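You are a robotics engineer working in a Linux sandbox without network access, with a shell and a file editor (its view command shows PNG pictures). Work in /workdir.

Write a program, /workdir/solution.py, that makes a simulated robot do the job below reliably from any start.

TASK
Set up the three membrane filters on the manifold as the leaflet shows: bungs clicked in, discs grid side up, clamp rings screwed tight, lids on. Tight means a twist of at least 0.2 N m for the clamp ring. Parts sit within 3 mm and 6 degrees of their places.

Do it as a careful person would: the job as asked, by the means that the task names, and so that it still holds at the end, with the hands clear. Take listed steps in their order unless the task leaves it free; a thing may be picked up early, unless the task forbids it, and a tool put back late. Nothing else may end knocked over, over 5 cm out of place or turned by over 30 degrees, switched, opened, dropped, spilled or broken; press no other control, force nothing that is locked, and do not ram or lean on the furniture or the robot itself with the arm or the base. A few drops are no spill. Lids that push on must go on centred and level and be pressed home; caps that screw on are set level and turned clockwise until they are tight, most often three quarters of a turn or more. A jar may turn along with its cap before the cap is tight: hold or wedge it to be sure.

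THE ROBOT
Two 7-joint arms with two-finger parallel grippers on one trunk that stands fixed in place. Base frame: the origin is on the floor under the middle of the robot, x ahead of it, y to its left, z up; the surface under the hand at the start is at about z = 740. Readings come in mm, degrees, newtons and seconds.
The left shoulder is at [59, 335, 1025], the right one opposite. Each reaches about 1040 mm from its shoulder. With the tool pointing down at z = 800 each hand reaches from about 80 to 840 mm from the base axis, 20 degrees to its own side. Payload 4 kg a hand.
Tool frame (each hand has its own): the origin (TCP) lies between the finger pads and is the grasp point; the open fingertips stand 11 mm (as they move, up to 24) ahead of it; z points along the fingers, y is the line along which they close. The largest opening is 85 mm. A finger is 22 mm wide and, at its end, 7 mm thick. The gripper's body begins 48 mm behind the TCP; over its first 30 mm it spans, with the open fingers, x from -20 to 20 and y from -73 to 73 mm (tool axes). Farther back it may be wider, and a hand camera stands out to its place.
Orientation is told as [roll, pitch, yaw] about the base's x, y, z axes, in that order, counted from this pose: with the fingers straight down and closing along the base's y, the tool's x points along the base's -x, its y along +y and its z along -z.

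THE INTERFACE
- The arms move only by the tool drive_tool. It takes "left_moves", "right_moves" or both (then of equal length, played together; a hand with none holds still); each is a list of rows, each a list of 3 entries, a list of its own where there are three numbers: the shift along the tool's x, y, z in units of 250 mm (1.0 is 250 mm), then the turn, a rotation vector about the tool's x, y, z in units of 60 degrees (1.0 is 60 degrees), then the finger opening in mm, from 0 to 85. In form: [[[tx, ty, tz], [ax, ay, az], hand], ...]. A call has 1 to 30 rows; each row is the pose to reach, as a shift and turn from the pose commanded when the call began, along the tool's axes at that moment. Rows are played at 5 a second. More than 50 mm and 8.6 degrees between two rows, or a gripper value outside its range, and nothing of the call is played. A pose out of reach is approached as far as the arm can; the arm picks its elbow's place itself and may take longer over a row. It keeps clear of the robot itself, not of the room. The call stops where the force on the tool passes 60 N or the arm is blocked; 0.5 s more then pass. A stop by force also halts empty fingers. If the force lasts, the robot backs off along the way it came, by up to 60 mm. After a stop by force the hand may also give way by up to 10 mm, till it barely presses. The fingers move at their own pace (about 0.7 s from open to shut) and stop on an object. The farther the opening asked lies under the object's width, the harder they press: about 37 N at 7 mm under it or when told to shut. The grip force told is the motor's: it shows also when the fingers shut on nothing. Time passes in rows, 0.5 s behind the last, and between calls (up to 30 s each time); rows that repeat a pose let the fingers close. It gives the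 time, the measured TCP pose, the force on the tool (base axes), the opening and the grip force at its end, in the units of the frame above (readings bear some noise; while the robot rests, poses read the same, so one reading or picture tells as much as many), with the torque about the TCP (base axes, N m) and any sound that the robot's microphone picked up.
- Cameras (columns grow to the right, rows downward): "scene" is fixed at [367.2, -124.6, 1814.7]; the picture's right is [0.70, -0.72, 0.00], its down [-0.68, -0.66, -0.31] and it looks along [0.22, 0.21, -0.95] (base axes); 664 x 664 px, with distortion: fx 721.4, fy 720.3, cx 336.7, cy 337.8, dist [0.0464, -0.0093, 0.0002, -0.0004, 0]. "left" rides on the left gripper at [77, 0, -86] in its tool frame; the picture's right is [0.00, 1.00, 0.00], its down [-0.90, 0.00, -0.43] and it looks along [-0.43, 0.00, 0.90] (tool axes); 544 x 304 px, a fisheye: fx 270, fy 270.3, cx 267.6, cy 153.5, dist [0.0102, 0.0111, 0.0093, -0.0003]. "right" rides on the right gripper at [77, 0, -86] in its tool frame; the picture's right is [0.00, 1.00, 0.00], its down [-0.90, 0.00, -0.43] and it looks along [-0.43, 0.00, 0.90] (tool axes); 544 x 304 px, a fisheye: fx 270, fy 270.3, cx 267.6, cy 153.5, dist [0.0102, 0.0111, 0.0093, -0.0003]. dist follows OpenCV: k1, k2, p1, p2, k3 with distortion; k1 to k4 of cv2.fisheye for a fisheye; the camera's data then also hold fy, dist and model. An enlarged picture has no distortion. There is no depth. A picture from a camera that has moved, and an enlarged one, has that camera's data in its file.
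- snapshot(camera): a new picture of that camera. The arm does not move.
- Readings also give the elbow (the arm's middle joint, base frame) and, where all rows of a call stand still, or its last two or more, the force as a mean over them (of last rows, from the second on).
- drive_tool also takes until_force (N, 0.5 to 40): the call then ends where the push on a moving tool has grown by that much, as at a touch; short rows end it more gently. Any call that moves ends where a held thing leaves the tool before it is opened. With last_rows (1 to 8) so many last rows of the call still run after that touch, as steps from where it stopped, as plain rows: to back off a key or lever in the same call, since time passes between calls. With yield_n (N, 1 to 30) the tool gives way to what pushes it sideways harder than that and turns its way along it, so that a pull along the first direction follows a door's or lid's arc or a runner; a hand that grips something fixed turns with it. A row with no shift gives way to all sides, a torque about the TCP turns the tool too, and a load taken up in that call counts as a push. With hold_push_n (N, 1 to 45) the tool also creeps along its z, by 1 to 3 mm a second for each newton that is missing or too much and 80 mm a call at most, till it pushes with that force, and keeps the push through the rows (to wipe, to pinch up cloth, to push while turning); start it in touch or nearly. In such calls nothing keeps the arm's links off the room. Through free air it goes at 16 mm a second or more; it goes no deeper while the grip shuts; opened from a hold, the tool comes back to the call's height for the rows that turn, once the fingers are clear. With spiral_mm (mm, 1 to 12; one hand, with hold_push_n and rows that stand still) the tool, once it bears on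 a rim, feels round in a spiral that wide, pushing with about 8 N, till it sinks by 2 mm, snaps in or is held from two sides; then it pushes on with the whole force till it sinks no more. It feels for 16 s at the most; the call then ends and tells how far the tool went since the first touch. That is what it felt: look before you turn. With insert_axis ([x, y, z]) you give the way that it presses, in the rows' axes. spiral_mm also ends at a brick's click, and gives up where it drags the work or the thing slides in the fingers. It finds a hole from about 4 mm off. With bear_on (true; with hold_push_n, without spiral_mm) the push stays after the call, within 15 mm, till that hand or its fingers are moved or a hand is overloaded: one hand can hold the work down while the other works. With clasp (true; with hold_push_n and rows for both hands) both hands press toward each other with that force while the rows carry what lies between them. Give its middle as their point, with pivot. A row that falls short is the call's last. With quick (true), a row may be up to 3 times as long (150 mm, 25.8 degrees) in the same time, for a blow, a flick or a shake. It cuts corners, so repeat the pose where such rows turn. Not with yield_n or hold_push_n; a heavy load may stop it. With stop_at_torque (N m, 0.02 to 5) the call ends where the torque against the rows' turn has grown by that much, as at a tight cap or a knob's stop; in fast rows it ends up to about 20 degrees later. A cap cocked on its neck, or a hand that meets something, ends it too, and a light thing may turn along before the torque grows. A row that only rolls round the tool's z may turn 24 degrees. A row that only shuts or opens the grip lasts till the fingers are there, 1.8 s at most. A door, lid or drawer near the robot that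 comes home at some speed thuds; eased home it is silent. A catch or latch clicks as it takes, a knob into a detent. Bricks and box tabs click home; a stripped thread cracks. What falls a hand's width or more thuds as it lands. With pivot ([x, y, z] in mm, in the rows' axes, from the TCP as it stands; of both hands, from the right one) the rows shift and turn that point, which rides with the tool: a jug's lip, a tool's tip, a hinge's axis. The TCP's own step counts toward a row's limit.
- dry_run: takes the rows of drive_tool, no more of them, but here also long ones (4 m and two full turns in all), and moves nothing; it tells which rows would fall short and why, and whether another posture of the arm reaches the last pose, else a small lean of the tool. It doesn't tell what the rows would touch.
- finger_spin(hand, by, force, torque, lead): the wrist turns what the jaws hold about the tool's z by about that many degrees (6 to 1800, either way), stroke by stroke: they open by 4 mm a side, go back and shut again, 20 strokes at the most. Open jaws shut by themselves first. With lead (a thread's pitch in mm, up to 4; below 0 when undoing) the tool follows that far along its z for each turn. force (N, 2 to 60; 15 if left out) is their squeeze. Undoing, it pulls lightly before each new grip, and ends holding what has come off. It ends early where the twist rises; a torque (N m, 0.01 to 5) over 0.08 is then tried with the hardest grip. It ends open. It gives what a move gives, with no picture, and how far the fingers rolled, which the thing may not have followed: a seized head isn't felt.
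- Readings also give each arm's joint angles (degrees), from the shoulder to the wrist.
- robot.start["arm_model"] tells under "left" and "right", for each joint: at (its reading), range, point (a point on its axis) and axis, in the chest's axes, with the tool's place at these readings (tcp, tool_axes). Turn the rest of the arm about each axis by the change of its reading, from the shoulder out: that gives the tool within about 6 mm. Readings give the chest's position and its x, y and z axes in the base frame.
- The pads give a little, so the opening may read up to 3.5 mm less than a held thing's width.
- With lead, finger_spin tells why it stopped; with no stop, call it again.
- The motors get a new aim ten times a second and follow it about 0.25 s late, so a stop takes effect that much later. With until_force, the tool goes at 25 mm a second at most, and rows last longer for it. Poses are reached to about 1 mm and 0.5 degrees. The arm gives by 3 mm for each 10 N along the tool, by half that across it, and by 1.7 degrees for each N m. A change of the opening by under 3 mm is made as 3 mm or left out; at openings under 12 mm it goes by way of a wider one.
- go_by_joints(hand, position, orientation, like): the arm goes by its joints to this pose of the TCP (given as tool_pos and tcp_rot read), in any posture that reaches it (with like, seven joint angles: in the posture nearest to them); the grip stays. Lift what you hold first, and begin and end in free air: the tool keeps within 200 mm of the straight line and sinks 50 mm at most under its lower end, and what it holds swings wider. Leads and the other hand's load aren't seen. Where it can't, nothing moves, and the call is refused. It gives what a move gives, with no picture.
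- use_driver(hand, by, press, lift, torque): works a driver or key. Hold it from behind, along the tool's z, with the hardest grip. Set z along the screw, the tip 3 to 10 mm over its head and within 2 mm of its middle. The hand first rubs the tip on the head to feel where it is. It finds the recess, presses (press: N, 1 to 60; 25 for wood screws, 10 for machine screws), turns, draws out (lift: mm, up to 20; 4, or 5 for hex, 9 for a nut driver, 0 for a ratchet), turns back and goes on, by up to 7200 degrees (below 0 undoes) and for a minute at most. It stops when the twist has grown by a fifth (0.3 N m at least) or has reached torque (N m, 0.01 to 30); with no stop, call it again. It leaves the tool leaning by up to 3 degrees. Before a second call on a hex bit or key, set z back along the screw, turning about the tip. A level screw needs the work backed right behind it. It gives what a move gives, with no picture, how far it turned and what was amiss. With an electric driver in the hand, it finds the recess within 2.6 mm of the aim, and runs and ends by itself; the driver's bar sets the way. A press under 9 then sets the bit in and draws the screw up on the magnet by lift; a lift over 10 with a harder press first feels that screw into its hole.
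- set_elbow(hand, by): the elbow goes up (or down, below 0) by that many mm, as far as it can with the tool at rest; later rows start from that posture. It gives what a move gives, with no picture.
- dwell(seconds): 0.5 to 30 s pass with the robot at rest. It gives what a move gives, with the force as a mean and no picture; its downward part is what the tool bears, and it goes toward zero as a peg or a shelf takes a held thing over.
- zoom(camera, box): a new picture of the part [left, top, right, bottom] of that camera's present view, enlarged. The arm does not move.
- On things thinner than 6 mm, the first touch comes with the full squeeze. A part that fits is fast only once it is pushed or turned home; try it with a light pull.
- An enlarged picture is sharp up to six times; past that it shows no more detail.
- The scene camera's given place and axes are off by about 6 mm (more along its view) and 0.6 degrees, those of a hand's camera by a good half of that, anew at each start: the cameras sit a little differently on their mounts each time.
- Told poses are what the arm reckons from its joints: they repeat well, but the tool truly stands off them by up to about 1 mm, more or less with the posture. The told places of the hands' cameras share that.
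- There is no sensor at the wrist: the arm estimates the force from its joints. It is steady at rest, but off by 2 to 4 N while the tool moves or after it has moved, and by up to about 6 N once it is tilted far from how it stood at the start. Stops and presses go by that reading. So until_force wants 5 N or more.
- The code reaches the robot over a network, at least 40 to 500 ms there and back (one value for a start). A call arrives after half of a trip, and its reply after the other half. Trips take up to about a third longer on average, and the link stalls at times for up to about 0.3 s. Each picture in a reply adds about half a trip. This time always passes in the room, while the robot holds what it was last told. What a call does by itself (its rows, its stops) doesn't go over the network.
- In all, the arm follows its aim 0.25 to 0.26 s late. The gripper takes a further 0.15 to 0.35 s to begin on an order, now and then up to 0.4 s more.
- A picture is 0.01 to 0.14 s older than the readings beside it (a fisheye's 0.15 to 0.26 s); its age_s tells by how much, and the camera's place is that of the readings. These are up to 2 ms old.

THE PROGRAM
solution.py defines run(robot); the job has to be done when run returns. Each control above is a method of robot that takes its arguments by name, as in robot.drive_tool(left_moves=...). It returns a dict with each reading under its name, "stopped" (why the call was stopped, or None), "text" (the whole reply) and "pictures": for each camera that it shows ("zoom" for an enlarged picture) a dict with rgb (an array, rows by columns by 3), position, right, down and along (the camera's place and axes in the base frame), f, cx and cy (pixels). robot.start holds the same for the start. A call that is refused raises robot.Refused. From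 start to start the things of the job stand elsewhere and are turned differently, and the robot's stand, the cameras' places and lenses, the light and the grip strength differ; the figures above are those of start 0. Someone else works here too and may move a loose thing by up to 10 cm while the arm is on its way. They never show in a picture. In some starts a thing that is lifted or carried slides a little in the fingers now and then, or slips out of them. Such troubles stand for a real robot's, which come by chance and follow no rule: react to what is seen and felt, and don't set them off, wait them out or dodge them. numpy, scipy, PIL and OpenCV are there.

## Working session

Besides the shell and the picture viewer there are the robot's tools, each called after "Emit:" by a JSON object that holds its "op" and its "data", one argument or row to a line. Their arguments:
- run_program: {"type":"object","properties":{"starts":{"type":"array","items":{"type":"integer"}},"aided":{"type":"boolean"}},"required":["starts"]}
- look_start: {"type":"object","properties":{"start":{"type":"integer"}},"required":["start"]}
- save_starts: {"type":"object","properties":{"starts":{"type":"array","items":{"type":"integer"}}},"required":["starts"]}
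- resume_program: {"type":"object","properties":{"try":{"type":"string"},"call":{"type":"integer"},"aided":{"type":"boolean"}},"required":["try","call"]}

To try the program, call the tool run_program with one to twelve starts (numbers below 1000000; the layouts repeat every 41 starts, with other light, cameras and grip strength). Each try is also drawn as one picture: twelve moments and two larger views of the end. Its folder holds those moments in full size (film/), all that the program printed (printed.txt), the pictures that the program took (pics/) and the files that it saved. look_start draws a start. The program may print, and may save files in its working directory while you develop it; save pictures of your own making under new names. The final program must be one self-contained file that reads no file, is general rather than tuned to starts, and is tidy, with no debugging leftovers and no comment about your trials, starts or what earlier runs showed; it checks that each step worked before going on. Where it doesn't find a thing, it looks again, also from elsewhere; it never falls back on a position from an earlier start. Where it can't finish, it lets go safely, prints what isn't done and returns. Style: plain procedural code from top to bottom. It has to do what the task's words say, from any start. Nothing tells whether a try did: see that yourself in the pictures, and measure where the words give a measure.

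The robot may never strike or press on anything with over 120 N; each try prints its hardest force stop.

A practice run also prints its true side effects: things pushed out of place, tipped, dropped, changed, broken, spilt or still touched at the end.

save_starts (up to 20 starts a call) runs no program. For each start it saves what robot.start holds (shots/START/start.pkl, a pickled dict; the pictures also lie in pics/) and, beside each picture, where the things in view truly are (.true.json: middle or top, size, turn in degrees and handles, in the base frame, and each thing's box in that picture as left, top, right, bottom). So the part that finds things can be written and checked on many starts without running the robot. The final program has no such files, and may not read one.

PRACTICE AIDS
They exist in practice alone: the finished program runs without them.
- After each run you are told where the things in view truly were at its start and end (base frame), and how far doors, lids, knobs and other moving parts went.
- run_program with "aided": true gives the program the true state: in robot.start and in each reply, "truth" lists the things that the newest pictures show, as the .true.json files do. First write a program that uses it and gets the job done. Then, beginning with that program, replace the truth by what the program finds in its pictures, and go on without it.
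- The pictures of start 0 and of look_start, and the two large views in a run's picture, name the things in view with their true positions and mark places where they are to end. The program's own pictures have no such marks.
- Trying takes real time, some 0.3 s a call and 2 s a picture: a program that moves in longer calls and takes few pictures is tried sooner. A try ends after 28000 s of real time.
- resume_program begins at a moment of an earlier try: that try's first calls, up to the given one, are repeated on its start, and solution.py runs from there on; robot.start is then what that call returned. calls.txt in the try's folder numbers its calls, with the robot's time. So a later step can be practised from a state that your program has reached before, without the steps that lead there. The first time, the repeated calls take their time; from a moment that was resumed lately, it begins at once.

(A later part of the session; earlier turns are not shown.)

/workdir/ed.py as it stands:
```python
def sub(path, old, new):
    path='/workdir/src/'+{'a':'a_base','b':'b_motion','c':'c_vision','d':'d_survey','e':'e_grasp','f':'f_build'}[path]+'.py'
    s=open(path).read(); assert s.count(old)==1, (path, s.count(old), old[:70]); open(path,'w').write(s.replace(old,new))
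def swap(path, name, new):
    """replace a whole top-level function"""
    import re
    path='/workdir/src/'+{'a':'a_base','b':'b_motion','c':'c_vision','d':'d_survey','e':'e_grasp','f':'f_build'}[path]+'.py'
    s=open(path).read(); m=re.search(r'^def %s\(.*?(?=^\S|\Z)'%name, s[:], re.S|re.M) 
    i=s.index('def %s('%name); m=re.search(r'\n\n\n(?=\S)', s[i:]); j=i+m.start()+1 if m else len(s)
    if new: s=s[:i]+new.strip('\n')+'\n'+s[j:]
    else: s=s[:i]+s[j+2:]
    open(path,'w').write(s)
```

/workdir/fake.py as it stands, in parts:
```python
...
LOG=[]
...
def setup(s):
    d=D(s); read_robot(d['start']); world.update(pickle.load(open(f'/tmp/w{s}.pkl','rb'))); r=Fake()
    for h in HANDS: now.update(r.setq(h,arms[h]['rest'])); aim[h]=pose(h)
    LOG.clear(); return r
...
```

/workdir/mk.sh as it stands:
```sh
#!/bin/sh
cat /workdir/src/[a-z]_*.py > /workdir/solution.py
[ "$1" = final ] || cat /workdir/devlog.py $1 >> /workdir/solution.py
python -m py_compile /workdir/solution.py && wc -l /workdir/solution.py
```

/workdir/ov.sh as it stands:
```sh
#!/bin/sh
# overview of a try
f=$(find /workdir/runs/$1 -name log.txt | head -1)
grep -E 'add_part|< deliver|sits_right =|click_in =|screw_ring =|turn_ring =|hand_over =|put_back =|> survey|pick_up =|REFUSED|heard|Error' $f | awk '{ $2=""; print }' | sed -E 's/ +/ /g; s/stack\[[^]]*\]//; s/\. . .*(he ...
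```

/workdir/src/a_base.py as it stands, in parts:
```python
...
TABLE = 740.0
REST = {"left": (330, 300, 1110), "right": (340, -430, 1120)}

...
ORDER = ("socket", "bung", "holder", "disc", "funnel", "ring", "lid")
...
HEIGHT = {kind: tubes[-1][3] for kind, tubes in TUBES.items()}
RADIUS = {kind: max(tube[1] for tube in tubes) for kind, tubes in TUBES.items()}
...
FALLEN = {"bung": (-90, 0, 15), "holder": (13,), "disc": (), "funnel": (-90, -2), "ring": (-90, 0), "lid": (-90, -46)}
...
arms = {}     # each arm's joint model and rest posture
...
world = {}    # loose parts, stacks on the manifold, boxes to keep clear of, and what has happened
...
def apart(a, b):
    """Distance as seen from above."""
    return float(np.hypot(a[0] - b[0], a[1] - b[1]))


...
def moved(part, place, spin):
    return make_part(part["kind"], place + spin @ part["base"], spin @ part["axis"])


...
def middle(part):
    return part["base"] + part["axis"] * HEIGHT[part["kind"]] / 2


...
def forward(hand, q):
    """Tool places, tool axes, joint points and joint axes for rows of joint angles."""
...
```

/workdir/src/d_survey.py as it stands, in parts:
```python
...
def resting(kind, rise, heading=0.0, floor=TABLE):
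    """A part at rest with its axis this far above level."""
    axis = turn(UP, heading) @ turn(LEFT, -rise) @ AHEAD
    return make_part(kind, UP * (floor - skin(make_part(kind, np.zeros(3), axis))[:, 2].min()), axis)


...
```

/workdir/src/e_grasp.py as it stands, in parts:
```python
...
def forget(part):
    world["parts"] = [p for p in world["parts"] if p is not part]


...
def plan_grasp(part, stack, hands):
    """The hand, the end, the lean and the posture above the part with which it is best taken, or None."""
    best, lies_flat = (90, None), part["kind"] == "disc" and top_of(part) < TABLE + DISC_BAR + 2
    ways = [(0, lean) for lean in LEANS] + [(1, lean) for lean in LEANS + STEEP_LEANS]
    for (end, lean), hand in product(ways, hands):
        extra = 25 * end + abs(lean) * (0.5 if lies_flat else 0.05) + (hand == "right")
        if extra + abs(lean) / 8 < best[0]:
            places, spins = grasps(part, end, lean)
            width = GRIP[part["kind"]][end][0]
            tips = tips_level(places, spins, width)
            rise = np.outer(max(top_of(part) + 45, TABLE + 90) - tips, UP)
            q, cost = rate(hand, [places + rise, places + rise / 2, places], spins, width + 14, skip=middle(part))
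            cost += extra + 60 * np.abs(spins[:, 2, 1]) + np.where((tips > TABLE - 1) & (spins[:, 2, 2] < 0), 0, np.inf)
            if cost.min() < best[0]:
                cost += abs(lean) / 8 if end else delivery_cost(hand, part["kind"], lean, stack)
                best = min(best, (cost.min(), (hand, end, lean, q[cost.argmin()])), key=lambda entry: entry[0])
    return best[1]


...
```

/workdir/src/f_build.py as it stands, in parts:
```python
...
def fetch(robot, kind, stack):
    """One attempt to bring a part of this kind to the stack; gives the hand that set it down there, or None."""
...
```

```bash
cd /workdir; export OMP_NUM_THREADS=1 OPENBLAS_NUM_THREADS=1; sed -i 's/"left": (330, 300, 1110)/"left": (335, 310, 1235)/' src/a_base.py; python - <<'E'
from fake import *
r=setup(0); print(arms['left']['rest'].round(), forward('left',arms['left']['rest'][None])[2].round())
E
(timeout 560 python fake.py 0 4 5 7 10 14 > /tmp/f1.txt 2>&1 &  timeout 560 python fake.py 19 23 26 31 33 37 > /tmp/f2.txt 2>&1; wait); cat /tmp/f1.txt /tmp/f2.txt
```

```text
[  4.  -3.   0.  75.   0. 108.  -4.] [[[  60.  330.  896.]
  [  60.  335. 1025.]
  [  50.  343. 1235.]
  [  38.  337. 1445.]
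  [ 235.  317. 1511.]
  [ 335.  310. 1545.]
  [ 335.  310. 1377.]]]
0 b:L12 b:L24 b:R12 h:L-28 h:L-28 h:L35 d:L12 d:R24 d:R24 f:L12 f:L24 f:R24 r:L24 screw=1 r:R24 screw=1 r:R24 screw=1 l:L12 l:L24 l:R24 [] legs 125 t 775 cpu 10 []
4 b:L0 b:R0 b:L-14 h:L0 h:L-14v HO=1 h:L-14 d:L0 d:L0 d:L-14 f:L0 f:L0 f:R0 r:L0 via1(1s) via1(1s) screw=1 r:L0 screw=1 r:L0 screw=1 l:L0 l:L0 l:R0 [] legs 129 t 791 cpu 9 []
5 b:L0 b:L0 b:L0 h:L12v via1(2s) HO=1 h:L-14 h:L-14 d:L0 d:L0 d:L-14 f:L12 f:L12 f:L0 r:L0 screw=1 r:L0 screw=1 r:L0 screw=1 l:L0 l:L0 l:R12 [] legs 126 t 790 cpu 10 []
7 b:L0 b:L0 b:L0 h:L0 h:L0 h:L-14 d:L0 d:L0 d:L0 f:L12 f:L12 f:R12 r:L0 screw=1 r:L0 screw=1 r:L0 screw=1 l:L0 l:L0 l:L0 [] legs 107 t 729 cpu 7 []
10 b:L0 b:L0 b:L-14 h:L0 h:L-14 h:L-14 d:L0 d:L0 d:R12 NOROUTE30:r[ 340. -430. 1120.]>[322. 343. 855.](1s) via2(1s) via2(1s) f:L0 f:L0 f:L0 r:L0 screw=1 r:L0 screw=1 r:L0 screw=1 l:L0 l:L0 l:R0 [] legs 114 t 745 cpu 10 []
14 b:L0 b:L0 b:L-14 h:L0 h:L0 h:L-14v via1(2s) HO=1 d:L0 d:L0 d:L0 f:L12 f:L24 f:L12 r:L0 screw=1 r:L0 screw=1 r:L12 screw=1 l:L0 l:L0 l:R12 [] legs 123 t 777 cpu 10 []
19 b:L0 b:L0 b:R0 h:L0v via1(2s) HO=1 h:L-28 h:L-14v via1(2s) HO=1 d:L0 d:L0 d:L12 f:L12 f:L24 f:L12 r:L0 screw=1 r:L0 screw=1 r:L12 screw=1 l:L0 l:L0 l:L12 [] legs 131 t 829 cpu 13 []
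23 b:L12 b:L12 b:L24 h:L12 h:L12 h:L-28 d:L12 d:L12 d:R24 f:L12 f:R35 f:L24 r:L12 screw=1 r:L12 screw=1 r:L24 screw=1 l:L12 l:L24 l:L-28 [] legs 111 t 739 cpu 8 []
26 b:L0 b:L-14 b:L-14 h:L0 h:L0 h:R12 NOROUTE30:r[ 340. -430. 1120.]>[241. 403. 868.](1s) NOROUTE12:r[ 340. -430. 1120.]>[241. 403. 868.](1s) h:L-14 d:L0 d:L-14 d:R0 NOROUTE30:r[ 340. -430. 1120.]>[262. 286. 853.](1s) NOROUTE12:r[ 340. -430. 1120.]>[262. 286. 853.](1s) d:L-28 f:R0 f:R0 f:L0 r:L0 screw=1 r:L0 screw=1 r:L0 screw=1 l:L0 l:L0 l:R0 via1(1s) via1(1s) [] legs 112 t 741 cpu 13 []
31 b:L0 b:L0 b:L-14 h:L12 h:L-14 h:L-14 d:L0 d:L12 d:L12 f:L12 f:L24 f:L12 r:L12 screw=1 r:L12 screw=1 r:L12 screw=1 l:L12 l:L12 l:R24 [] legs 108 t 744 cpu 8 []
33 b:L12 b:L12 b:L-28 h:L24 h:L12 h:L24 d:L12 d:L12 d:R24 f:L24 f:L12 f:L24 r:L12 screw=1 r:L12 screw=1 r:R24 screw=1 l:L12 l:L12 l:L-28 [] legs 112 t 754 cpu 9 []
37 b:L-14 b:L0 b:L-14 h:L0 h:L0 h:R-28 NOROUTE30:r[ 340. -430. 1120.]>[277. 453. 869.](1s) NOROUTE12:r[ 340. -430. 1120.]>[277. 453. 869.](1s) h:L-28 d:L0 d:L-14 d:R12 f:L0 f:L0 f:R0 r:L0 screw=1 r:L-14 screw=1 r:L0 screw=1 l:L0 l:L0 l:L0 [] legs 112 t 733 cpu 10 []
```

View /workdir/start0/pics/000_scene.png

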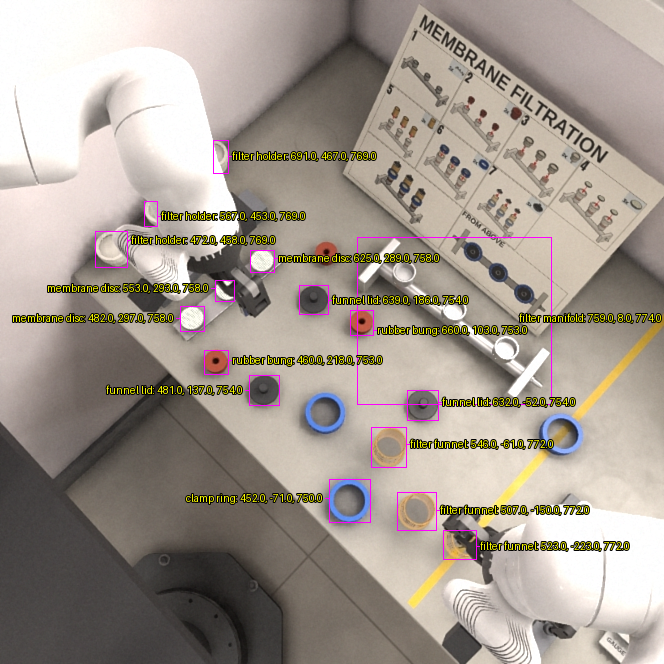

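```bash
cd /workdir; export OMP_NUM_THREADS=1 OPENBLAS_NUM_THREADS=1; python - <<'E'
from ed import *
sub('e','''        extra = 25 * end + abs(lean) * (0.5 if lies_flat else 0.05) + (hand == "right")
''','''        across = middle(part)[1] * (1 if hand == "right" else -1)
        extra = 25 * end + abs(lean) * (0.5 if lies_flat else 0.05) + np.interp(across, (-50, 100, 400), (0, 1, 16))
''')
E
cat > t4.py <<'E'
# fallen parts: feasibility
from fake import *
rng=np.random.default_rng(int(sys.argv[1]))
import collections
res=collections.defaultdict(list)
for s in SS[int(sys.argv[1])::2]:
  for kind in ORDER[1:]:
    for rise in {**FALLEN,'disc':(90,-90),'holder':(13,-90)}[kind]:
        r=setup(s)
        for k in ORDER[1:ORDER.index(kind)]:
            world['parts']=[p for p in world['parts'] if p['kind']!=k]
            for st in world['stacks']: st['has'].append(k)
        mine=[p for p in world['parts'] if p['kind']==kind]; old=mine[rng.integers(3)]; forget(old)
        st=world['stacks'][rng.integers(3)]
        for _ in range(200):
            new=resting(kind,rise,rng.uniform(0,360)); at=middle(old)+np.r_[rng.normal(size=2)*50,0]; new=moved(new,(at-middle(new))*[1,1,0],np.eye(3))
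            if at[1]<world['room'][0][0][1]-235 and at[0]>215 and all(apart(at,middle(p))>RADIUS[p['kind']]+HEIGHT[kind]/2+12 for p in world['parts']) and all(apart(at,x['place'])>85 for x in world['stacks']): break
        world['parts'].append(new)
        for p in mine: p['tries']=3
        t=time.time(); ok=fetch(r,kind,st)
        res[kind,rise].append(bool(ok))
        print(s,kind,rise,middle(new).round(),'OK' if ok else 'FAIL',' '.join(LOG),round(time.time()-t),r.bad or '',flush=True)
print({k:f'{sum(v)}/{len(v)}' for k,v in res.items()})
E
(timeout 570 python t4.py 0 > /tmp/f1.txt 2>&1 &  timeout 570 python t4.py 1 > /tmp/f2.txt 2>&1; wait); cat /tmp/f1.txt /tmp/f2.txt | grep -v ' OK ' | cut -c1-200
```

```text
5 bung 15 [644. -90. 757.] FAIL b:NONE 1 
33 funnel -2 [ 585. -264.  763.] FAIL f:NONE 1 
{('bung', -90): '6/6', ('bung', 0): '6/6', ('bung', 15): '5/6', ('holder', 13): '6/6', ('holder', -90): '6/6', ('disc', 90): '6/6', ('disc', -90): '6/6', ('funnel', -90): '6/6', ('funnel', -2): '5/6',
7 bung 15 [340. 395. 757.] FAIL b:NONE 1 
14 funnel -2 [ 597. -322.  763.] FAIL f:NONE 1 
31 funnel -2 [ 444. -258.  763.] FAIL f:NONE 1 
37 holder 13 [626. 315. 761.] FAIL h:NONE 1 
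{('bung', -90): '6/6', ('bung', 0): '6/6', ('bung', 15): '5/6', ('holder', 13): '5/6', ('holder', -90): '6/6', ('disc', 90): '6/6', ('disc', -90): '6/6', ('funnel', -90): '6/6', ('funnel', -2): '4/6',
```

```bash
cd /workdir; ./mk.sh
```

```text
1567 /workdir/solution.py
```

Emit:
{"op": "run_program", "data": {
  "starts": [1,2,3,4,6,8,9,11,12,13,26,18]
}}

```text
start 1: the program ran to its end; ended at 2479 s after 1209 calls; force stops 0; side effects: none; picture: runs/023_start1/film.png
truly, at the start (base frame, mm): filter manifold middle [520.0, 105.0, 774.0], turned -89.0 degrees; filter holder middle [269.0, 438.0, 769.0], turned 162.0 degrees; membrane disc middle [266.0, 262.0, 758.0], turned -85.0 degrees; filter funnel middle [455.0, -210.0, 772.0], turned 133.0 degrees; funnel lid middle [396.0, -10.0, 754.0], turned -120.0 degrees; filter holder middle [447.0, 410.0, 769.0], turned -18.0 degrees; membrane disc middle [338.0, 269.0, 758.0], turned -85.0 degrees; filter funnel middle [539.0, -196.0, 772.0], turned -1.0 degrees; funnel lid middle [379.0, -117.0, 754.0], turned -61.0 degrees; filter holder middle [559.0, 346.0, 769.0], turned -91.0 degrees; membrane disc middle [409.0, 275.0, 758.0], turned -85.0 degrees; filter funnel middle [513.0, -121.0, 772.0], turned 22.0 degrees; funnel lid middle [414.0, 132.0, 754.0], turned 173.0 degrees; rubber bung middle [268.0, 159.0, 753.0], turned 119.0 degrees; clamp ring middle [274.0, -96.0, 750.0], turned 152.0 degrees; rubber bung middle [346.0, 177.0, 753.0], turned 154.0 degrees
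truly, at the end (base frame, mm): filter manifold middle [520.0, 105.0, 774.0], turned -89.0 degrees; filter holder middle [521.0, 10.0, 825.0], turned 121.0 degrees; membrane disc middle [521.0, 10.0, 853.0], turned -140.0 degrees; filter funnel middle [521.0, 10.0, 886.0], turned 78.0 degrees; funnel lid middle [522.0, 10.0, 925.0], turned -135.0 degrees; filter holder middle [520.0, 104.0, 825.0], turned -120.0 degrees; filter funnel middle [520.0, 104.0, 886.0], turned -28.0 degrees; funnel lid middle [520.0, 104.0, 925.0], turned -51.0 degrees; filter holder middle [519.0, 199.0, 825.0], turned -116.0 degrees; filter funnel middle [519.0, 200.0, 886.0], turned 41.0 degrees; funnel lid middle [520.0, 199.0, 925.0], turned -127.0 degrees; rubber bung middle [521.0, 10.0, 807.0], turned 132.0 degrees; clamp ring middle [520.0, 104.0, 852.0], turned 124.0 degrees; rubber bung middle [520.0, 105.0, 807.0], turned 154.0 degrees; clamp ring middle [521.0, 10.0, 852.0], turned 71.0 degrees; rubber bung middle [519.0, 200.0, 807.0], turned 0.0 degrees
All three filters are set up.
t 2478.4 calls 1209

start 2: the program ran to its end; ended at 1483 s after 888 calls; force stops 0; side effects: none; picture: runs/023_start2/film.png
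truly, at the start (base frame, mm): filter manifold middle [546.0, 102.0, 774.0], turned -90.0 degrees; filter holder middle [276.0, 223.0, 769.0], turned 126.0 degrees; membrane disc middle [255.0, 300.0, 758.0], turned -93.0 degrees; filter funnel middle [302.0, -206.0, 772.0], turned 110.0 degrees; funnel lid middle [353.0, 204.0, 754.0], turned -90.0 degrees; filter holder middle [352.0, 450.0, 769.0], turned -74.0 degrees; membrane disc middle [327.0, 297.0, 758.0], turned -93.0 degrees; filter funnel middle [505.0, -164.0, 772.0], turned 64.0 degrees; funnel lid middle [356.0, 125.0, 754.0], turned 155.0 degrees; filter holder middle [569.0, 358.0, 769.0], turned 72.0 degrees; membrane disc middle [399.0, 293.0, 758.0], turned -93.0 degrees; filter funnel middle [397.0, -125.0, 772.0], turned 40.0 degrees; funnel lid middle [353.0, 39.0, 754.0], turned 11.0 degrees; rubber bung middle [431.0, 151.0, 753.0], turned 82.0 degrees; clamp ring middle [274.0, -79.0, 750.0], turned 149.0 degrees; rubber bung middle [428.0, 224.0, 753.0], turned 37.0 degrees
truly, at the end (base frame, mm): filter manifold middle [546.0, 102.0, 774.0], turned -90.0 degrees; filter holder middle [546.0, 102.0, 825.0], turned 97.0 degrees; filter funnel middle [546.0, 7.0, 886.0], turned -15.0 degrees; funnel lid middle [546.0, 197.0, 925.0], turned -73.0 degrees; filter holder middle [546.0, 8.0, 825.0], turned -86.0 degrees; filter funnel middle [547.0, 102.0, 886.0], turned 64.0 degrees; funnel lid middle [547.0, 102.0, 925.0], turned 156.0 degrees; filter holder middle [546.0, 197.0, 825.0], turned 22.0 degrees; filter funnel middle [545.0, 197.0, 886.0], turned 48.0 degrees; funnel lid middle [547.0, 7.0, 925.0], turned 26.0 degrees; rubber bung middle [546.0, 102.0, 807.0], turned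 83.0 degrees; clamp ring middle [546.0, 8.0, 852.0], turned 152.0 degrees; rubber bung middle [546.0, 197.0, 807.0], turned 54.0 degrees; clamp ring middle [546.0, 197.0, 852.0], turned 152.0 degrees; rubber bung middle [546.0, 7.0, 807.0], turned 78.0 degrees; clamp ring middle [546.0, 102.0, 852.0], turned -46.0 degrees
All three filters are set up.
t 1482.8 calls 888

start 3: the program ran to its end; ended at 1426 s after 894 calls; force stops 0; side effects: none; picture: runs/023_start3/film.png
truly, at the start (base frame, mm): filter manifold middle [542.0, 140.0, 774.0], turned -84.0 degrees; filter holder middle [285.0, 422.0, 769.0], turned 38.0 degrees; membrane disc middle [250.0, 279.0, 758.0], turned -90.0 degrees; filter funnel middle [330.0, -200.0, 772.0], turned 3.0 degrees; funnel lid middle [433.0, -7.0, 754.0], turned 33.0 degrees; filter holder middle [477.0, 451.0, 769.0], turned 88.0 degrees; membrane disc middle [322.0, 279.0, 758.0], turned -90.0 degrees; filter funnel middle [432.0, -209.0, 772.0], turned 133.0 degrees; funnel lid middle [397.0, 88.0, 754.0], turned 5.0 degrees; filter holder middle [544.0, 364.0, 774.0], turned -87.0 degrees; membrane disc middle [394.0, 279.0, 758.0], turned -90.0 degrees; filter funnel middle [552.0, -93.0, 772.0], turned 18.0 degrees; funnel lid middle [336.0, 4.0, 754.0], turned -89.0 degrees; rubber bung middle [241.0, 354.0, 753.0], turned 91.0 degrees; clamp ring middle [281.0, -81.0, 750.0], turned -74.0 degrees; rubber bung middle [440.0, 150.0, 753.0], turned -107.0 degrees
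truly, at the end (base frame, mm): filter manifold middle [542.0, 140.0, 774.0], turned -84.0 degrees; filter holder middle [551.0, 46.0, 825.0], turned -61.0 degrees; membrane disc middle [551.0, 45.0, 853.0], turned -114.0 degrees; filter funnel middle [551.0, 46.0, 886.0], turned -95.0 degrees; funnel lid middle [543.0, 140.0, 925.0], turned 63.0 degrees; filter holder middle [542.0, 140.0, 825.0], turned 70.0 degrees; filter funnel middle [542.0, 140.0, 886.0], turned 56.0 degrees; funnel lid middle [533.0, 234.0, 925.0], turned 20.0 degrees; filter holder middle [532.0, 234.0, 825.0], turned -157.0 degrees; filter funnel middle [533.0, 234.0, 886.0], turned 11.0 degrees; funnel lid middle [551.0, 46.0, 925.0], turned -74.0 degrees; rubber bung middle [551.0, 46.0, 807.0], turned 46.0 degrees; clamp ring middle [551.0, 46.0, 852.0], turned -111.0 degrees; rubber bung middle [542.0, 140.0, 807.0], turned -93.0 degrees; clamp ring middle [542.0, 140.0, 852.0], turned 9.0 degrees; rubber bung middle [533.0, 235.0, 807.0], turned 42.0 degrees
All three filters are set up.
t 1426.0 calls 894

start 4: the program ran to its end; ended at 1809 s after 1115 calls; force stops 0; side effects: none; picture: runs/023_start4/film.png
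truly, at the start (base frame, mm): filter manifold middle [559.0, 118.0, 774.0], turned -95.0 degrees; filter holder middle [401.0, 425.0, 774.0], turned -93.0 degrees; membrane disc middle [359.0, 339.0, 758.0], turned -93.0 degrees; filter funnel middle [310.0, -110.0, 772.0], turned 18.0 degrees; funnel lid middle [323.0, 189.0, 754.0], turned 44.0 degrees; filter holder middle [362.0, 510.0, 769.0], turned -65.0 degrees; membrane disc middle [431.0, 335.0, 758.0], turned -93.0 degrees; filter funnel middle [516.0, -98.0, 772.0], turned 98.0 degrees; funnel lid middle [405.0, 182.0, 754.0], turned -98.0 degrees; filter holder middle [603.0, 506.0, 769.0], turned 176.0 degrees; membrane disc middle [503.0, 331.0, 758.0], turned -93.0 degrees; filter funnel middle [650.0, -211.0, 772.0], turned 137.0 degrees; funnel lid middle [451.0, 93.0, 754.0], turned -79.0 degrees; rubber bung middle [480.0, 501.0, 753.0], turned -147.0 degrees; clamp ring middle [335.0, 16.0, 750.0], turned -89.0 degrees; rubber bung middle [351.0, 107.0, 753.0], turned -12.0 degrees
truly, at the end (base frame, mm): filter manifold middle [559.0, 118.0, 774.0], turned -95.0 degrees; filter holder middle [567.0, 213.0, 825.0], turned -167.0 degrees; filter funnel middle [559.0, 119.0, 886.0], turned 61.0 degrees; funnel lid middle [551.0, 24.0, 925.0], turned -15.0 degrees; filter holder middle [551.0, 24.0, 825.0], turned -36.0 degrees; membrane disc middle [559.0, 119.0, 853.0], turned -124.0 degrees; filter funnel middle [567.0, 213.0, 886.0], turned 144.0 degrees; funnel lid middle [567.0, 213.0, 925.0], turned -84.0 degrees; filter holder middle [559.0, 119.0, 825.0], turned -102.0 degrees; membrane disc middle [567.0, 213.0, 853.0], turned -151.0 degrees; filter funnel middle [551.0, 24.0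, 886.0], turned 106.0 degrees; funnel lid middle [559.0, 118.0, 925.0], turned -4.0 degrees; rubber bung middle [550.0, 24.0, 807.0], turned -133.0 degrees; clamp ring middle [559.0, 119.0, 852.0], turned -89.0 degrees; rubber bung middle [559.0, 118.0, 807.0], turned -10.0 degrees; clamp ring middle [551.0, 24.0, 852.0], turned 4.0 degrees
All three filters are set up.
t 1808.8 calls 1115

start 6: the program ran to its end; ended at 2725 s after 1360 calls; force stops 0; side effects: none; picture: runs/023_start6/film.png
truly, at the start (base frame, mm): filter manifold middle [581.0, 128.0, 774.0], turned -86.0 degrees; filter holder middle [603.0, 477.0, 769.0], turned -20.0 degrees; membrane disc middle [329.0, 312.0, 758.0], turned -90.0 degrees; filter funnel middle [320.0, -175.0, 772.0], turned -98.0 degrees; funnel lid middle [307.0, 137.0, 754.0], turned -12.0 degrees; filter holder middle [467.0, 488.0, 769.0], turned 65.0 degrees; membrane disc middle [401.0, 312.0, 758.0], turned -90.0 degrees; filter funnel middle [604.0, -128.0, 772.0], turned -8.0 degrees; funnel lid middle [456.0, -25.0, 754.0], turned -67.0 degrees; filter holder middle [651.0, 390.0, 769.0], turned -17.0 degrees; membrane disc middle [473.0, 312.0, 758.0], turned -90.0 degrees; filter funnel middle [528.0, -105.0, 772.0], turned 91.0 degrees; funnel lid middle [444.0, 159.0, 754.0], turned 129.0 degrees; rubber bung middle [325.0, 235.0, 753.0], turned 120.0 degrees; clamp ring middle [323.0, -76.0, 750.0], turned -57.0 degrees; rubber bung middle [335.0, 484.0, 753.0], turned -78.0 degrees
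truly, at the end (base frame, mm): filter manifold middle [581.0, 128.0, 774.0], turned -86.0 degrees; filter holder middle [588.0, 33.0, 825.0], turned -87.0 degrees; membrane disc middle [329.0, 312.0, 758.0], turned -90.0 degrees; filter funnel middle [320.0, -175.0, 772.0], turned -98.0 degrees; funnel lid middle [307.0, 137.0, 754.0], turned -12.0 degrees; filter holder middle [467.0, 488.0, 769.0], turned 65.0 degrees; filter funnel middle [589.0, 32.0, 886.0], turned -62.0 degrees; funnel lid middle [589.0, 33.0, 925.0], turned -52.0 degrees; filter holder middle [574.0, 222.0, 825.0], turned -82.0 degrees; filter funnel middle [574.0, 222.0, 886.0], turned 68.0 degrees; funnel lid middle [575.0, 221.0, 925.0], turned 144.0 degrees; rubber bung middle [581.0, 128.0, 808.0], turned 125.0 degrees; clamp ring middle [323.0, -76.0, 750.0], turned -57.0 degrees; rubber bung middle [588.0, 33.0, 807.0], turned -54.0 degrees; clamp ring middle [588.0, 33.0, 852.0], turned 138.0 degrees; rubber bung middle [574.0, 222.0, 807.0], turned -50.0 degrees
Not done: middle filter: no bung; middle filter: no holder; middle filter: no disc; middle filter: no funnel; middle filter: no ring; middle filter: no lid
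t 2725.3 calls 1359

start 8: the program ran to its end; ended at 1762 s after 1095 calls; force stops 0; side effects: none; picture: runs/023_start8/film.png
truly, at the start (base frame, mm): filter manifold middle [532.0, 211.0, 774.0], turned -85.0 degrees; filter holder middle [530.0, 564.0, 769.0], turned 79.0 degrees; membrane disc middle [270.0, 400.0, 758.0], turned -97.0 degrees; filter funnel middle [263.0, 15.0, 772.0], turned -127.0 degrees; funnel lid middle [253.0, 215.0, 754.0], turned 178.0 degrees; filter holder middle [408.0, 197.0, 769.0], turned 88.0 degrees; membrane disc middle [342.0, 391.0, 758.0], turned -97.0 degrees; filter funnel middle [268.0, -94.0, 772.0], turned 7.0 degrees; funnel lid middle [325.0, 214.0, 754.0], turned 54.0 degrees; filter holder middle [541.0, 476.0, 769.0], turned -89.0 degrees; membrane disc middle [413.0, 383.0, 758.0], turned -97.0 degrees; filter funnel middle [461.0, -42.0, 772.0], turned -131.0 degrees; funnel lid middle [358.0, 302.0, 754.0], turned -149.0 degrees; rubber bung middle [400.0, 544.0, 753.0], turned -164.0 degrees; clamp ring middle [360.0, 95.0, 750.0], turned 136.0 degrees; rubber bung middle [283.0, 99.0, 753.0], turned 74.0 degrees
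truly, at the end (base frame, mm): filter manifold middle [533.0, 210.0, 774.0], turned -85.0 degrees; filter holder middle [541.0, 116.0, 825.0], turned 15.0 degrees; membrane disc middle [540.0, 116.0, 853.0], turned 155.0 degrees; filter funnel middle [533.0, 211.0, 886.0], turned -131.0 degrees; funnel lid middle [541.0, 115.0, 925.0], turned 163.0 degrees; filter holder middle [532.0, 211.0, 825.0], turned -45.0 degrees; membrane disc middle [533.0, 211.0, 853.0], turned -175.0 degrees; filter funnel middle [541.0, 115.0, 886.0], turned -28.0 degrees; funnel lid middle [533.0, 211.0, 925.0], turned 68.0 degrees; filter holder middle [524.0, 305.0, 825.0], turned -156.0 degrees; membrane disc middle [525.0, 304.0, 853.0], turned -164.0 degrees; filter funnel middle [525.0, 305.0, 886.0], turned -139.0 degrees; funnel lid middle [525.0, 305.0, 925.0], turned -134.0 degrees; rubber bung middle [541.0, 116.0, 807.0], turned 164.0 degrees; clamp ring middle [524.0, 305.0, 852.0], turned 98.0 degrees; rubber bung middle [533.0, 210.0, 807.0], turned 117.0 degrees
All three filters are set up.
t 1761.5 calls 1095

start 9: the program ran to its end; ended at 1983 s after 1120 calls; force stops 0; side effects: none; picture: runs/023_start9/film.png
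truly, at the start (base frame, mm): filter manifold middle [548.0, 147.0, 774.0], turned 96.0 degrees; filter holder middle [251.0, 361.0, 774.0], turned -90.0 degrees; membrane disc middle [266.0, 281.0, 758.0], turned -87.0 degrees; filter funnel middle [271.0, -77.0, 772.0], turned -56.0 degrees; funnel lid middle [345.0, 204.0, 754.0], turned 110.0 degrees; filter holder middle [333.0, 467.0, 769.0], turned 13.0 degrees; membrane disc middle [338.0, 284.0, 758.0], turned -87.0 degrees; filter funnel middle [242.0, -161.0, 772.0], turned -162.0 degrees; funnel lid middle [291.0, 119.0, 754.0], turned -58.0 degrees; filter holder middle [522.0, 381.0, 769.0], turned -104.0 degrees; membrane disc middle [410.0, 288.0, 758.0], turned -87.0 degrees; filter funnel middle [541.0, -207.0, 772.0], turned -31.0 degrees; funnel lid middle [443.0, 71.0, 754.0], turned -83.0 degrees; rubber bung middle [391.0, -36.0, 753.0], turned 127.0 degrees; clamp ring middle [340.0, -216.0, 750.0], turned 77.0 degrees; rubber bung middle [430.0, 222.0, 753.0], turned -27.0 degrees
truly, at the end (base frame, mm): filter manifold middle [548.0, 147.0, 774.0], turned 96.0 degrees; filter holder middle [558.0, 53.0, 825.0], turned -170.0 degrees; membrane disc middle [266.0, 281.0, 758.0], turned -87.0 degrees; filter funnel middle [548.0, 147.0, 886.0], turned -48.0 degrees; funnel lid middle [559.0, 53.0, 925.0], turned 110.0 degrees; filter holder middle [333.0, 467.0, 769.0], turned 13.0 degrees; filter funnel middle [242.0, -161.0, 772.0], turned -162.0 degrees; funnel lid middle [291.0, 119.0, 754.0], turned -58.0 degrees; filter holder middle [548.0, 147.0, 825.0], turned -156.0 degrees; filter funnel middle [559.0, 53.0, 886.0], turned -86.0 degrees; funnel lid middle [548.0, 146.0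, 925.0], turned -53.0 degrees; rubber bung middle [558.0, 53.0, 807.0], turned 126.0 degrees; clamp ring middle [340.0, -216.0, 750.0], turned 77.0 degrees; rubber bung middle [535.0, 242.0, 814.0], turned -28.0 degrees; clamp ring middle [548.0, 147.0, 852.0], turned -137.0 degrees; rubber bung middle [548.0, 147.0, 807.0], turned -165.0 degrees
Not done: left filter: no bung; left filter: no holder; left filter: no disc; left filter: no funnel; left filter: no ring; left filter: no lid
t 1982.5 calls 1120

start 11: the program ran to its end; ended at 1406 s after 942 calls; force stops 0; side effects: none; picture: runs/023_start11/film.png
truly, at the start (base frame, mm): filter manifold middle [593.0, 172.0, 774.0], turned -87.0 degrees; filter holder middle [669.0, 412.0, 769.0], turned -141.0 degrees; membrane disc middle [346.0, 310.0, 758.0], turned -93.0 degrees; filter funnel middle [380.0, -46.0, 772.0], turned -32.0 degrees; funnel lid middle [401.0, 182.0, 754.0], turned -14.0 degrees; filter holder middle [323.0, 499.0, 769.0], turned -148.0 degrees; membrane disc middle [418.0, 307.0, 758.0], turned -93.0 degrees; filter funnel middle [577.0, -62.0, 772.0], turned 102.0 degrees; funnel lid middle [468.0, 164.0, 754.0], turned -179.0 degrees; filter holder middle [410.0, 409.0, 774.0], turned -122.0 degrees; membrane disc middle [490.0, 304.0, 758.0], turned -93.0 degrees; filter funnel middle [461.0, -26.0, 772.0], turned -21.0 degrees; funnel lid middle [444.0, 67.0, 754.0], turned -103.0 degrees; rubber bung middle [301.0, 114.0, 753.0], turned -9.0 degrees; clamp ring middle [289.0, -6.0, 750.0], turned 96.0 degrees; rubber bung middle [471.0, 239.0, 753.0], turned 129.0 degrees
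truly, at the end (base frame, mm): filter manifold middle [593.0, 172.0, 774.0], turned -87.0 degrees; filter holder middle [588.0, 267.0, 825.0], turned 131.0 degrees; membrane disc middle [597.0, 77.0, 853.0], turned -116.0 degrees; filter funnel middle [597.0, 77.0, 886.0], turned -40.0 degrees; funnel lid middle [597.0, 77.0, 925.0], turned -14.0 degrees; filter holder middle [597.0, 77.0, 825.0], turned -171.0 degrees; membrane disc middle [593.0, 172.0, 853.0], turned -111.0 degrees; filter funnel middle [593.0, 172.0, 886.0], turned 115.0 degrees; funnel lid middle [588.0, 266.0, 925.0], turned -148.0 degrees; filter holder middle [593.0, 172.0, 825.0], turned -154.0 degrees; membrane disc middle [588.0, 267.0, 853.0], turned 164.0 degrees; filter funnel middle [588.0, 267.0, 886.0], turned -64.0 degrees; funnel lid middle [594.0, 172.0, 925.0], turned -88.0 degrees; rubber bung middle [597.0, 77.0, 807.0], turned -39.0 degrees; clamp ring middle [588.0, 267.0, 852.0], turned 37.0 degrees; rubber bung middle [588.0, 267.0, 807.0], turned 146.0 degrees
All three filters are set up.
t 1405.5 calls 942

start 12: the program ran to its end; ended at 1475 s after 938 calls; force stops 0; side effects: none; picture: runs/023_start12/film.png
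truly, at the start (base frame, mm): filter manifold middle [583.0, 166.0, 774.0], turned -95.0 degrees; filter holder middle [306.0, 250.0, 769.0], turned -54.0 degrees; membrane disc middle [323.0, 340.0, 758.0], turned -90.0 degrees; filter funnel middle [608.0, -137.0, 772.0], turned 21.0 degrees; funnel lid middle [315.0, 165.0, 754.0], turned -114.0 degrees; filter holder middle [370.0, 509.0, 769.0], turned -161.0 degrees; membrane disc middle [395.0, 340.0, 758.0], turned -90.0 degrees; filter funnel middle [431.0, 61.0, 772.0], turned 118.0 degrees; funnel lid middle [399.0, 212.0, 754.0], turned -145.0 degrees; filter holder middle [561.0, 405.0, 769.0], turned -33.0 degrees; membrane disc middle [467.0, 340.0, 758.0], turned -90.0 degrees; filter funnel middle [335.0, -108.0, 772.0], turned -77.0 degrees; funnel lid middle [423.0, -166.0, 754.0], turned 82.0 degrees; rubber bung middle [472.0, 505.0, 753.0], turned 111.0 degrees; clamp ring middle [322.0, -30.0, 750.0], turned -90.0 degrees; rubber bung middle [481.0, 155.0, 753.0], turned 0.0 degrees
truly, at the end (base frame, mm): filter manifold middle [583.0, 166.0, 774.0], turned -95.0 degrees; filter holder middle [583.0, 166.0, 825.0], turned -98.0 degrees; filter funnel middle [583.0, 166.0, 886.0], turned -6.0 degrees; funnel lid middle [584.0, 166.0, 925.0], turned -140.0 degrees; filter holder middle [575.0, 72.0, 825.0], turned 157.0 degrees; filter funnel middle [591.0, 260.0, 886.0], turned 117.0 degrees; funnel lid middle [591.0, 261.0, 925.0], turned -130.0 degrees; filter funnel middle [575.0, 72.0, 886.0], turned -112.0 degrees; funnel lid middle [576.0, 72.0, 925.0], turned 52.0 degrees; rubber bung middle [575.0, 71.0, 807.0], turned 140.0 degrees; clamp ring middle [575.0, 72.0, 852.0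], turned 107.0 degrees; rubber bung middle [583.0, 166.0, 807.0], turned -1.0 degrees; clamp ring middle [583.0, 166.0, 852.0], turned -150.0 degrees; clamp ring middle [591.0, 261.0, 852.0], turned -62.0 degrees; vial rack middle [328.0, -520.0, 775.0], turned -90.0 degrees; flow valve middle [319.0, -330.0, 762.0], turned -90.0 degrees
All three filters are set up.
t 1475.0 calls 938

start 13: the program ran to its end; ended at 2337 s after 1170 calls; force stops 0; side effects: none; picture: runs/023_start13/film.png
truly, at the start (base frame, mm): filter manifold middle [635.0, 119.0, 774.0], turned -90.0 degrees; filter holder middle [396.0, 445.0, 769.0], turned -110.0 degrees; membrane disc middle [348.0, 288.0, 758.0], turned -83.0 degrees; filter funnel middle [373.0, -236.0, 772.0], turned 167.0 degrees; funnel lid middle [349.0, 70.0, 754.0], turned 122.0 degrees; filter holder middle [683.0, 364.0, 769.0], turned 75.0 degrees; membrane disc middle [419.0, 296.0, 758.0], turned -83.0 degrees; filter funnel middle [397.0, -150.0, 772.0], turned 58.0 degrees; funnel lid middle [477.0, 126.0, 754.0], turned -152.0 degrees; filter holder middle [565.0, 445.0, 769.0], turned -155.0 degrees; membrane disc middle [491.0, 305.0, 758.0], turned -83.0 degrees; filter funnel middle [634.0, -216.0, 772.0], turned -5.0 degrees; funnel lid middle [493.0, 18.0, 754.0], turned -98.0 degrees; rubber bung middle [549.0, 122.0, 753.0], turned -110.0 degrees; clamp ring middle [384.0, -44.0, 750.0], turned 111.0 degrees; rubber bung middle [398.0, 166.0, 753.0], turned 94.0 degrees
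truly, at the end (base frame, mm): filter manifold middle [635.0, 119.0, 774.0], turned -90.0 degrees; filter holder middle [396.0, 445.0, 769.0], turned -110.0 degrees; membrane disc middle [348.0, 288.0, 758.0], turned -83.0 degrees; filter funnel middle [373.0, -236.0, 772.0], turned 167.0 degrees; funnel lid middle [349.0, 70.0, 754.0], turned 122.0 degrees; filter holder middle [635.0, 214.0, 825.0], turned 21.0 degrees; filter funnel middle [635.0, 24.0, 886.0], turned 51.0 degrees; funnel lid middle [636.0, 213.0, 925.0], turned -137.0 degrees; filter holder middle [635.0, 24.0, 825.0], turned 124.0 degrees; filter funnel middle [635.0, 213.0, 886.0], turned 32.0 degrees; funnel lid middle [635.0, 23.0, 925.0], turned -98.0 degrees; rubber bung middle [633.0, 120.0, 814.0], turned -97.0 degrees; clamp ring middle [384.0, -44.0, 750.0], turned 111.0 degrees; rubber bung middle [635.0, 24.0, 807.0], turned 90.0 degrees; clamp ring middle [635.0, 24.0, 852.0], turned -93.0 degrees; rubber bung middle [635.0, 214.0, 807.0], turned -69.0 degrees
Not done: middle filter: no bung; middle filter: no holder; middle filter: no disc; middle filter: no funnel; middle filter: no ring; middle filter: no lid
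t 2336.8 calls 1170

start 26: the program ran to its end; ended at 2723 s after 1420 calls; force stops 0; side effects: none; picture: runs/023_start26/film.png
truly, at the start (base frame, mm): filter manifold middle [483.0, 70.0, 774.0], turned 89.0 degrees; filter holder middle [242.0, 403.0, 769.0], turned 68.0 degrees; membrane disc middle [265.0, 285.0, 758.0], turned -84.0 degrees; filter funnel middle [266.0, -213.0, 772.0], turned 152.0 degrees; funnel lid middle [295.0, 199.0, 754.0], turned -129.0 degrees; filter holder middle [543.0, 382.0, 769.0], turned 20.0 degrees; membrane disc middle [337.0, 293.0, 758.0], turned -84.0 degrees; filter funnel middle [574.0, -150.0, 772.0], turned -34.0 degrees; funnel lid middle [339.0, 119.0, 754.0], turned -170.0 degrees; filter holder middle [576.0, 54.0, 769.0], turned -85.0 degrees; membrane disc middle [408.0, 300.0, 758.0], turned -84.0 degrees; filter funnel middle [527.0, -235.0, 772.0], turned -137.0 degrees; funnel lid middle [362.0, 43.0, 754.0], turned -54.0 degrees; rubber bung middle [416.0, 446.0, 753.0], turned 37.0 degrees; clamp ring middle [272.0, -118.0, 750.0], turned -89.0 degrees; rubber bung middle [480.0, 286.0, 753.0], turned 179.0 degrees
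truly, at the end (base frame, mm): filter manifold middle [483.0, 70.0, 774.0], turned 89.0 degrees; filter holder middle [242.0, 403.0, 769.0], turned 68.0 degrees; membrane disc middle [265.0, 285.0, 758.0], turned -84.0 degrees; filter funnel middle [266.0, -213.0, 772.0], turned 152.0 degrees; funnel lid middle [295.0, 199.0, 754.0], turned -129.0 degrees; filter holder middle [481.0, -25.0, 825.0], turned 95.0 degrees; filter funnel middle [484.0, 165.0, 886.0], turned -25.0 degrees; funnel lid middle [484.0, 165.0, 925.0], turned -155.0 degrees; filter holder middle [484.0, 165.0, 825.0], turned -92.0 degrees; filter funnel middle [482.0, -25.0, 886.0], turned 124.0 degrees; funnel lid middle [482.0, -26.0, 925.0], turned -39.0 degrees; rubber bung middle [483.0, 70.0, 808.0], turned 59.0 degrees; clamp ring middle [272.0, -118.0, 750.0], turned -89.0 degrees; rubber bung middle [484.0, 165.0, 807.0], turned -151.0 degrees; clamp ring middle [484.0, 165.0, 852.0], turned 124.0 degrees; rubber bung middle [481.0, -25.0, 807.0], turned -107.0 degrees
Not done: middle filter: no bung; middle filter: no holder; middle filter: no disc; middle filter: no funnel; middle filter: no ring; middle filter: no lid
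t 2723.0 calls 1419

start 18: the program ran to its end; ended at 1566 s after 1010 calls; force stops 0; side effects: none; picture: runs/023_start18/film.png
truly, at the start (base frame, mm): filter manifold middle [540.0, 104.0, 774.0], turned -92.0 degrees; filter holder middle [399.0, 463.0, 769.0], turned 138.0 degrees; membrane disc middle [273.0, 290.0, 758.0], turned -90.0 degrees; filter funnel middle [280.0, -202.0, 772.0], turned -10.0 degrees; funnel lid middle [258.0, 133.0, 754.0], turned -145.0 degrees; filter holder middle [250.0, 220.0, 769.0], turned -103.0 degrees; membrane disc middle [345.0, 290.0, 758.0], turned -90.0 degrees; filter funnel middle [429.0, -148.0, 772.0], turned 59.0 degrees; funnel lid middle [439.0, -9.0, 754.0], turned 107.0 degrees; filter holder middle [567.0, 350.0, 769.0], turned 150.0 degrees; membrane disc middle [417.0, 290.0, 758.0], turned -90.0 degrees; filter funnel middle [384.0, -244.0, 772.0], turned 146.0 degrees; funnel lid middle [336.0, 72.0, 754.0], turned 14.0 degrees; rubber bung middle [276.0, 443.0, 753.0], turned -106.0 degrees; clamp ring middle [247.0, -64.0, 750.0], turned -88.0 degrees; rubber bung middle [430.0, 77.0, 753.0], turned -144.0 degrees
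truly, at the end (base frame, mm): filter manifold middle [540.0, 104.0, 774.0], turned -92.0 degrees; filter holder middle [537.0, 9.0, 825.0], turned -124.0 degrees; filter funnel middle [539.0, 8.0, 886.0], turned 176.0 degrees; funnel lid middle [539.0, 9.0, 925.0], turned 179.0 degrees; filter holder middle [540.0, 104.0, 825.0], turned -173.0 degrees; filter funnel middle [543.0, 198.0, 886.0], turned -15.0 degrees; funnel lid middle [544.0, 198.0, 925.0], turned -148.0 degrees; filter holder middle [542.0, 199.0, 825.0], turned 75.0 degrees; filter funnel middle [541.0, 103.0, 886.0], turned 57.0 degrees; funnel lid middle [541.0, 103.0, 925.0], turned 28.0 degrees; rubber bung middle [538.0, 9.0, 807.0], turned -48.0 degrees; clamp ring middle [537.0, 9.0, 852.0], turned -121.0 degrees; rubber bung middle [543.0, 199.0, 807.0], turned -131.0 degrees; clamp ring middle [542.0, 199.0, 852.0], turned 118.0 degrees; rubber bung middle [540.0, 104.0, 807.0], turned 103.0 degrees; clamp ring middle [540.0, 104.0, 852.0], turned -177.0 degrees
All three filters are set up.
t 1565.9 calls 1010
```

```bash
cd /workdir; for s in 6 9 13 26; do echo == $s; ./ov.sh 023_start$s | grep -E 'bung' | cut -c1-1100; done; echo; ./ov.sh 023_start1 | cut -c1-700
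```

```text
== 6
97 add_part bung ;111 pick_up=(left,0);122 deliver=True;125 sits_right=True;125 add_part=None;134 heard: snap;135 click_in=True
135 add_part bung ;148 pick_up=(left,0);160 deliver=True;166 sits_right=False;166 survey;208 pick_up=(left,0);218 survey;247 deliver=False;257 put_back=None;257 survey;297 pick_up=(left,0);307 survey;337 deliver=False;347 put_back=None;347 survey;389 pick_up=(left,0);407 survey;431 REFUSED go_by_joints it found no way there; nothing move;437 deliver=False;448 put_back=None;448 survey;490 pick_up=(left,0);500 survey;529 deliver=False;539 put_back=None;539 survey;564 add_part=None
564 add_part bung ;579 pick_up=(left,0);591 deliver=True;594 sits_right=True;594 add_part=None;604 heard: snap;605 click_in=True
1040 add_part bung ;1040 survey;1068 survey;1095 survey;1123 survey;1152 survey;1179 add_part=None
1197 add_part bung ;1197 survey;1225 survey;1254 survey;1281 survey;1309 survey;1338 add_part=None;
== 9
96 add_part bung ;109 pick_up=(left,0);121 deliver=True;127 sits_right=False;139 pick_up=(left,0);150 deliver=True;156 sits_right=False;168 pick_up=(left,0);179 deliver=True;185 sits_right=False;197 pick_up=(left,0);208 deliver=True;214 sits_right=False;214 survey;250 pick_up=(left,0);259 survey;286 deliver=False;294 put_back=None;294 survey;318 add_part=None
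318 add_part bung ;330 pick_up=(left,0);342 deliver=True;345 sits_right=True;345 add_part=None;354 heard: snap;355 click_in=True
355 add_part bung ;370 pick_up=(right,0);382 deliver=True;385 sits_right=True;385 add_part=None;395 heard: snap;396 click_in=True
829 add_part bung ;829 survey;855 survey;882 survey;908 survey;935 survey;962 add_part=None
973 add_part bung ;973 survey;1000 survey;1027 survey;1053 survey;1080 survey;1107 add_part=None;
== 13
100 add_part bung ;113 pick_up=(left,0);125 deliver=True;131 sits_right=False;143 pick_up=(left,0);154 deliver=True;160 sits_right=False;172 pick_up=(left,0);183 deliver=True;186 sits_right=True;186 add_part=None;195 heard: snap;196 click_in=True
196 add_part bung ;209 pick_up=(left,0);221 deliver=True;227 sits_right=False;239 pick_up=(left,0);250 deliver=True;256 sits_right=False;268 pick_up=(left,0);279 deliver=True;285 sits_right=False;297 pick_up=(left,0);309 deliver=True;315 sits_right=False;315 survey;350 pick_up=(left,0);359 survey;385 deliver=False;392 put_back=None;392 survey;415 add_part=None
415 add_part bung ;427 pick_up=(left,0);438 deliver=True;441 sits_right=True;441 add_part=None;452 heard: snap;453 click_in=True
877 add_part bung ;877 survey;902 survey;927 survey;954 survey;982 survey;1008 add_part=None
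1023 add_part bung ;1023 survey;1049 survey;1075 survey;1100 survey;1127 survey;1153 add_part=None;
== 26
97 add_part bung ;111 pick_up=(left,0);122 deliver=True;125 sits_right=True;125 add_part=None;135 heard: snap;136 click_in=True
136 add_part bung ;149 pick_up=(left,0);162 deliver=True;168 sits_right=False;168 survey;209 pick_up=(left,0);227 survey;251 REFUSED go_by_joints it found no way there; nothing move;257 deliver=False;268 put_back=None;268 survey;303 pick_up=None;303 survey;346 pick_up=(left,0);356 survey;385 deliver=False;396 put_back=None;396 survey;436 pick_up=(left,0);446 survey;475 deliver=False;486 put_back=None;486 survey;512 add_part=None
512 add_part bung ;527 pick_up=(left,0);540 deliver=True;543 sits_right=True;543 add_part=None;552 heard: snap;553 click_in=True
1103 add_part bung ;1103 survey;1131 survey;1158 survey;1186 survey;1214 survey;1241 add_part=None
1258 add_part bung ;1258 survey;1285 survey;1313 survey;1340 survey;1368 survey;1396 add_part=None;

2 survey_room;77 survey_room
97 add_part bung ;111 pick_up=(left,0);123 deliver=True;129 sits_right=False;142 pick_up=(left,0);187 deliver=True;190 sits_right=True;190 add_part=None;200 heard: snap;201 click_in=True
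201 add_part bung ;214 pick_up=(left,0);225 deliver=True;228 sits_right=True;228 add_part=None;238 heard: snap;239 click_in=True
239 add_part bung ;252 pick_up=(left,0);264 deliver=True;267 sits_right=True;267 add_part=None;279 heard: snap;280 click_in=True
280 add_part holder ;293 pick_up=(left,0);305 deliver=True;308 sits_right=True;308 add_part=None
308 add_part holder ;322 pick_up=(left,0);334 deliver=True;337 sits_right=True;337 add_part=None
337 add_part holder ;352 pick_up=(left,0);366 deliver=True;369 sits_right=True;369 add_part=None
369 add_part disc ;384 pick_up=(left,0);395 deliver=True;398 sits_right=True;398 add_part=None
398 add_part disc ;412 pick_up=(left,0);423 deliver=True;426 sits_right=True;426 add_part=None
426 add_part disc ;440 pick_up=(left,0);452 deliver=True;455 sits_right=True;455 add_part=None
455 add_part funnel ;469 pick_up=(left,0);482 deliver=True;485 sits_right=True;485 add_part=None
485 add_part funnel ;499 pick_up=(right,0);510 deliver=True;513 sits_right=True;513 add_part=None
513 add_part funnel ;528 pick_up=(right,0);539 deliver=True;542 sits_right=True;542 add_part=None
542 add_part ring ;557 pick_up=(left,0);569 deliver=True;572 sits_right=True;572 add_part=None;623 turn_ring=True;636 screw_ring=True
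636 add_part ring ;650 pick_up=(left,0);662 deliver=True;665 sits_right=True;665 add_part=None;751 turn_ring=False;763 screw_ring=False;846 turn_ring=False;859 screw_ring=False;943 turn_ring=False;956 screw_ring=False
956 add_part ring ;970 pick_up=(right,0);982 deliver=True;985 sits_right=True;985 add_part=None;1037 turn_ring=True;1049 screw_ring=True
1049 add_part lid ;1062 pick_up=(left,0);1074 deliver=True;1077 sits_right=True;1077 add_part=None
1077 add_part lid ;1091 pick_up=(right,0);1102 deliver=True;1105 sits_right=True;1105 add_part=None;1145 turn_ring=True;1162 screw_ring=True
1162 add_part lid ;1176 pick_up=(right,0);1187 deliver=True;1190 sits_right=True;1190 add_part=None;
```

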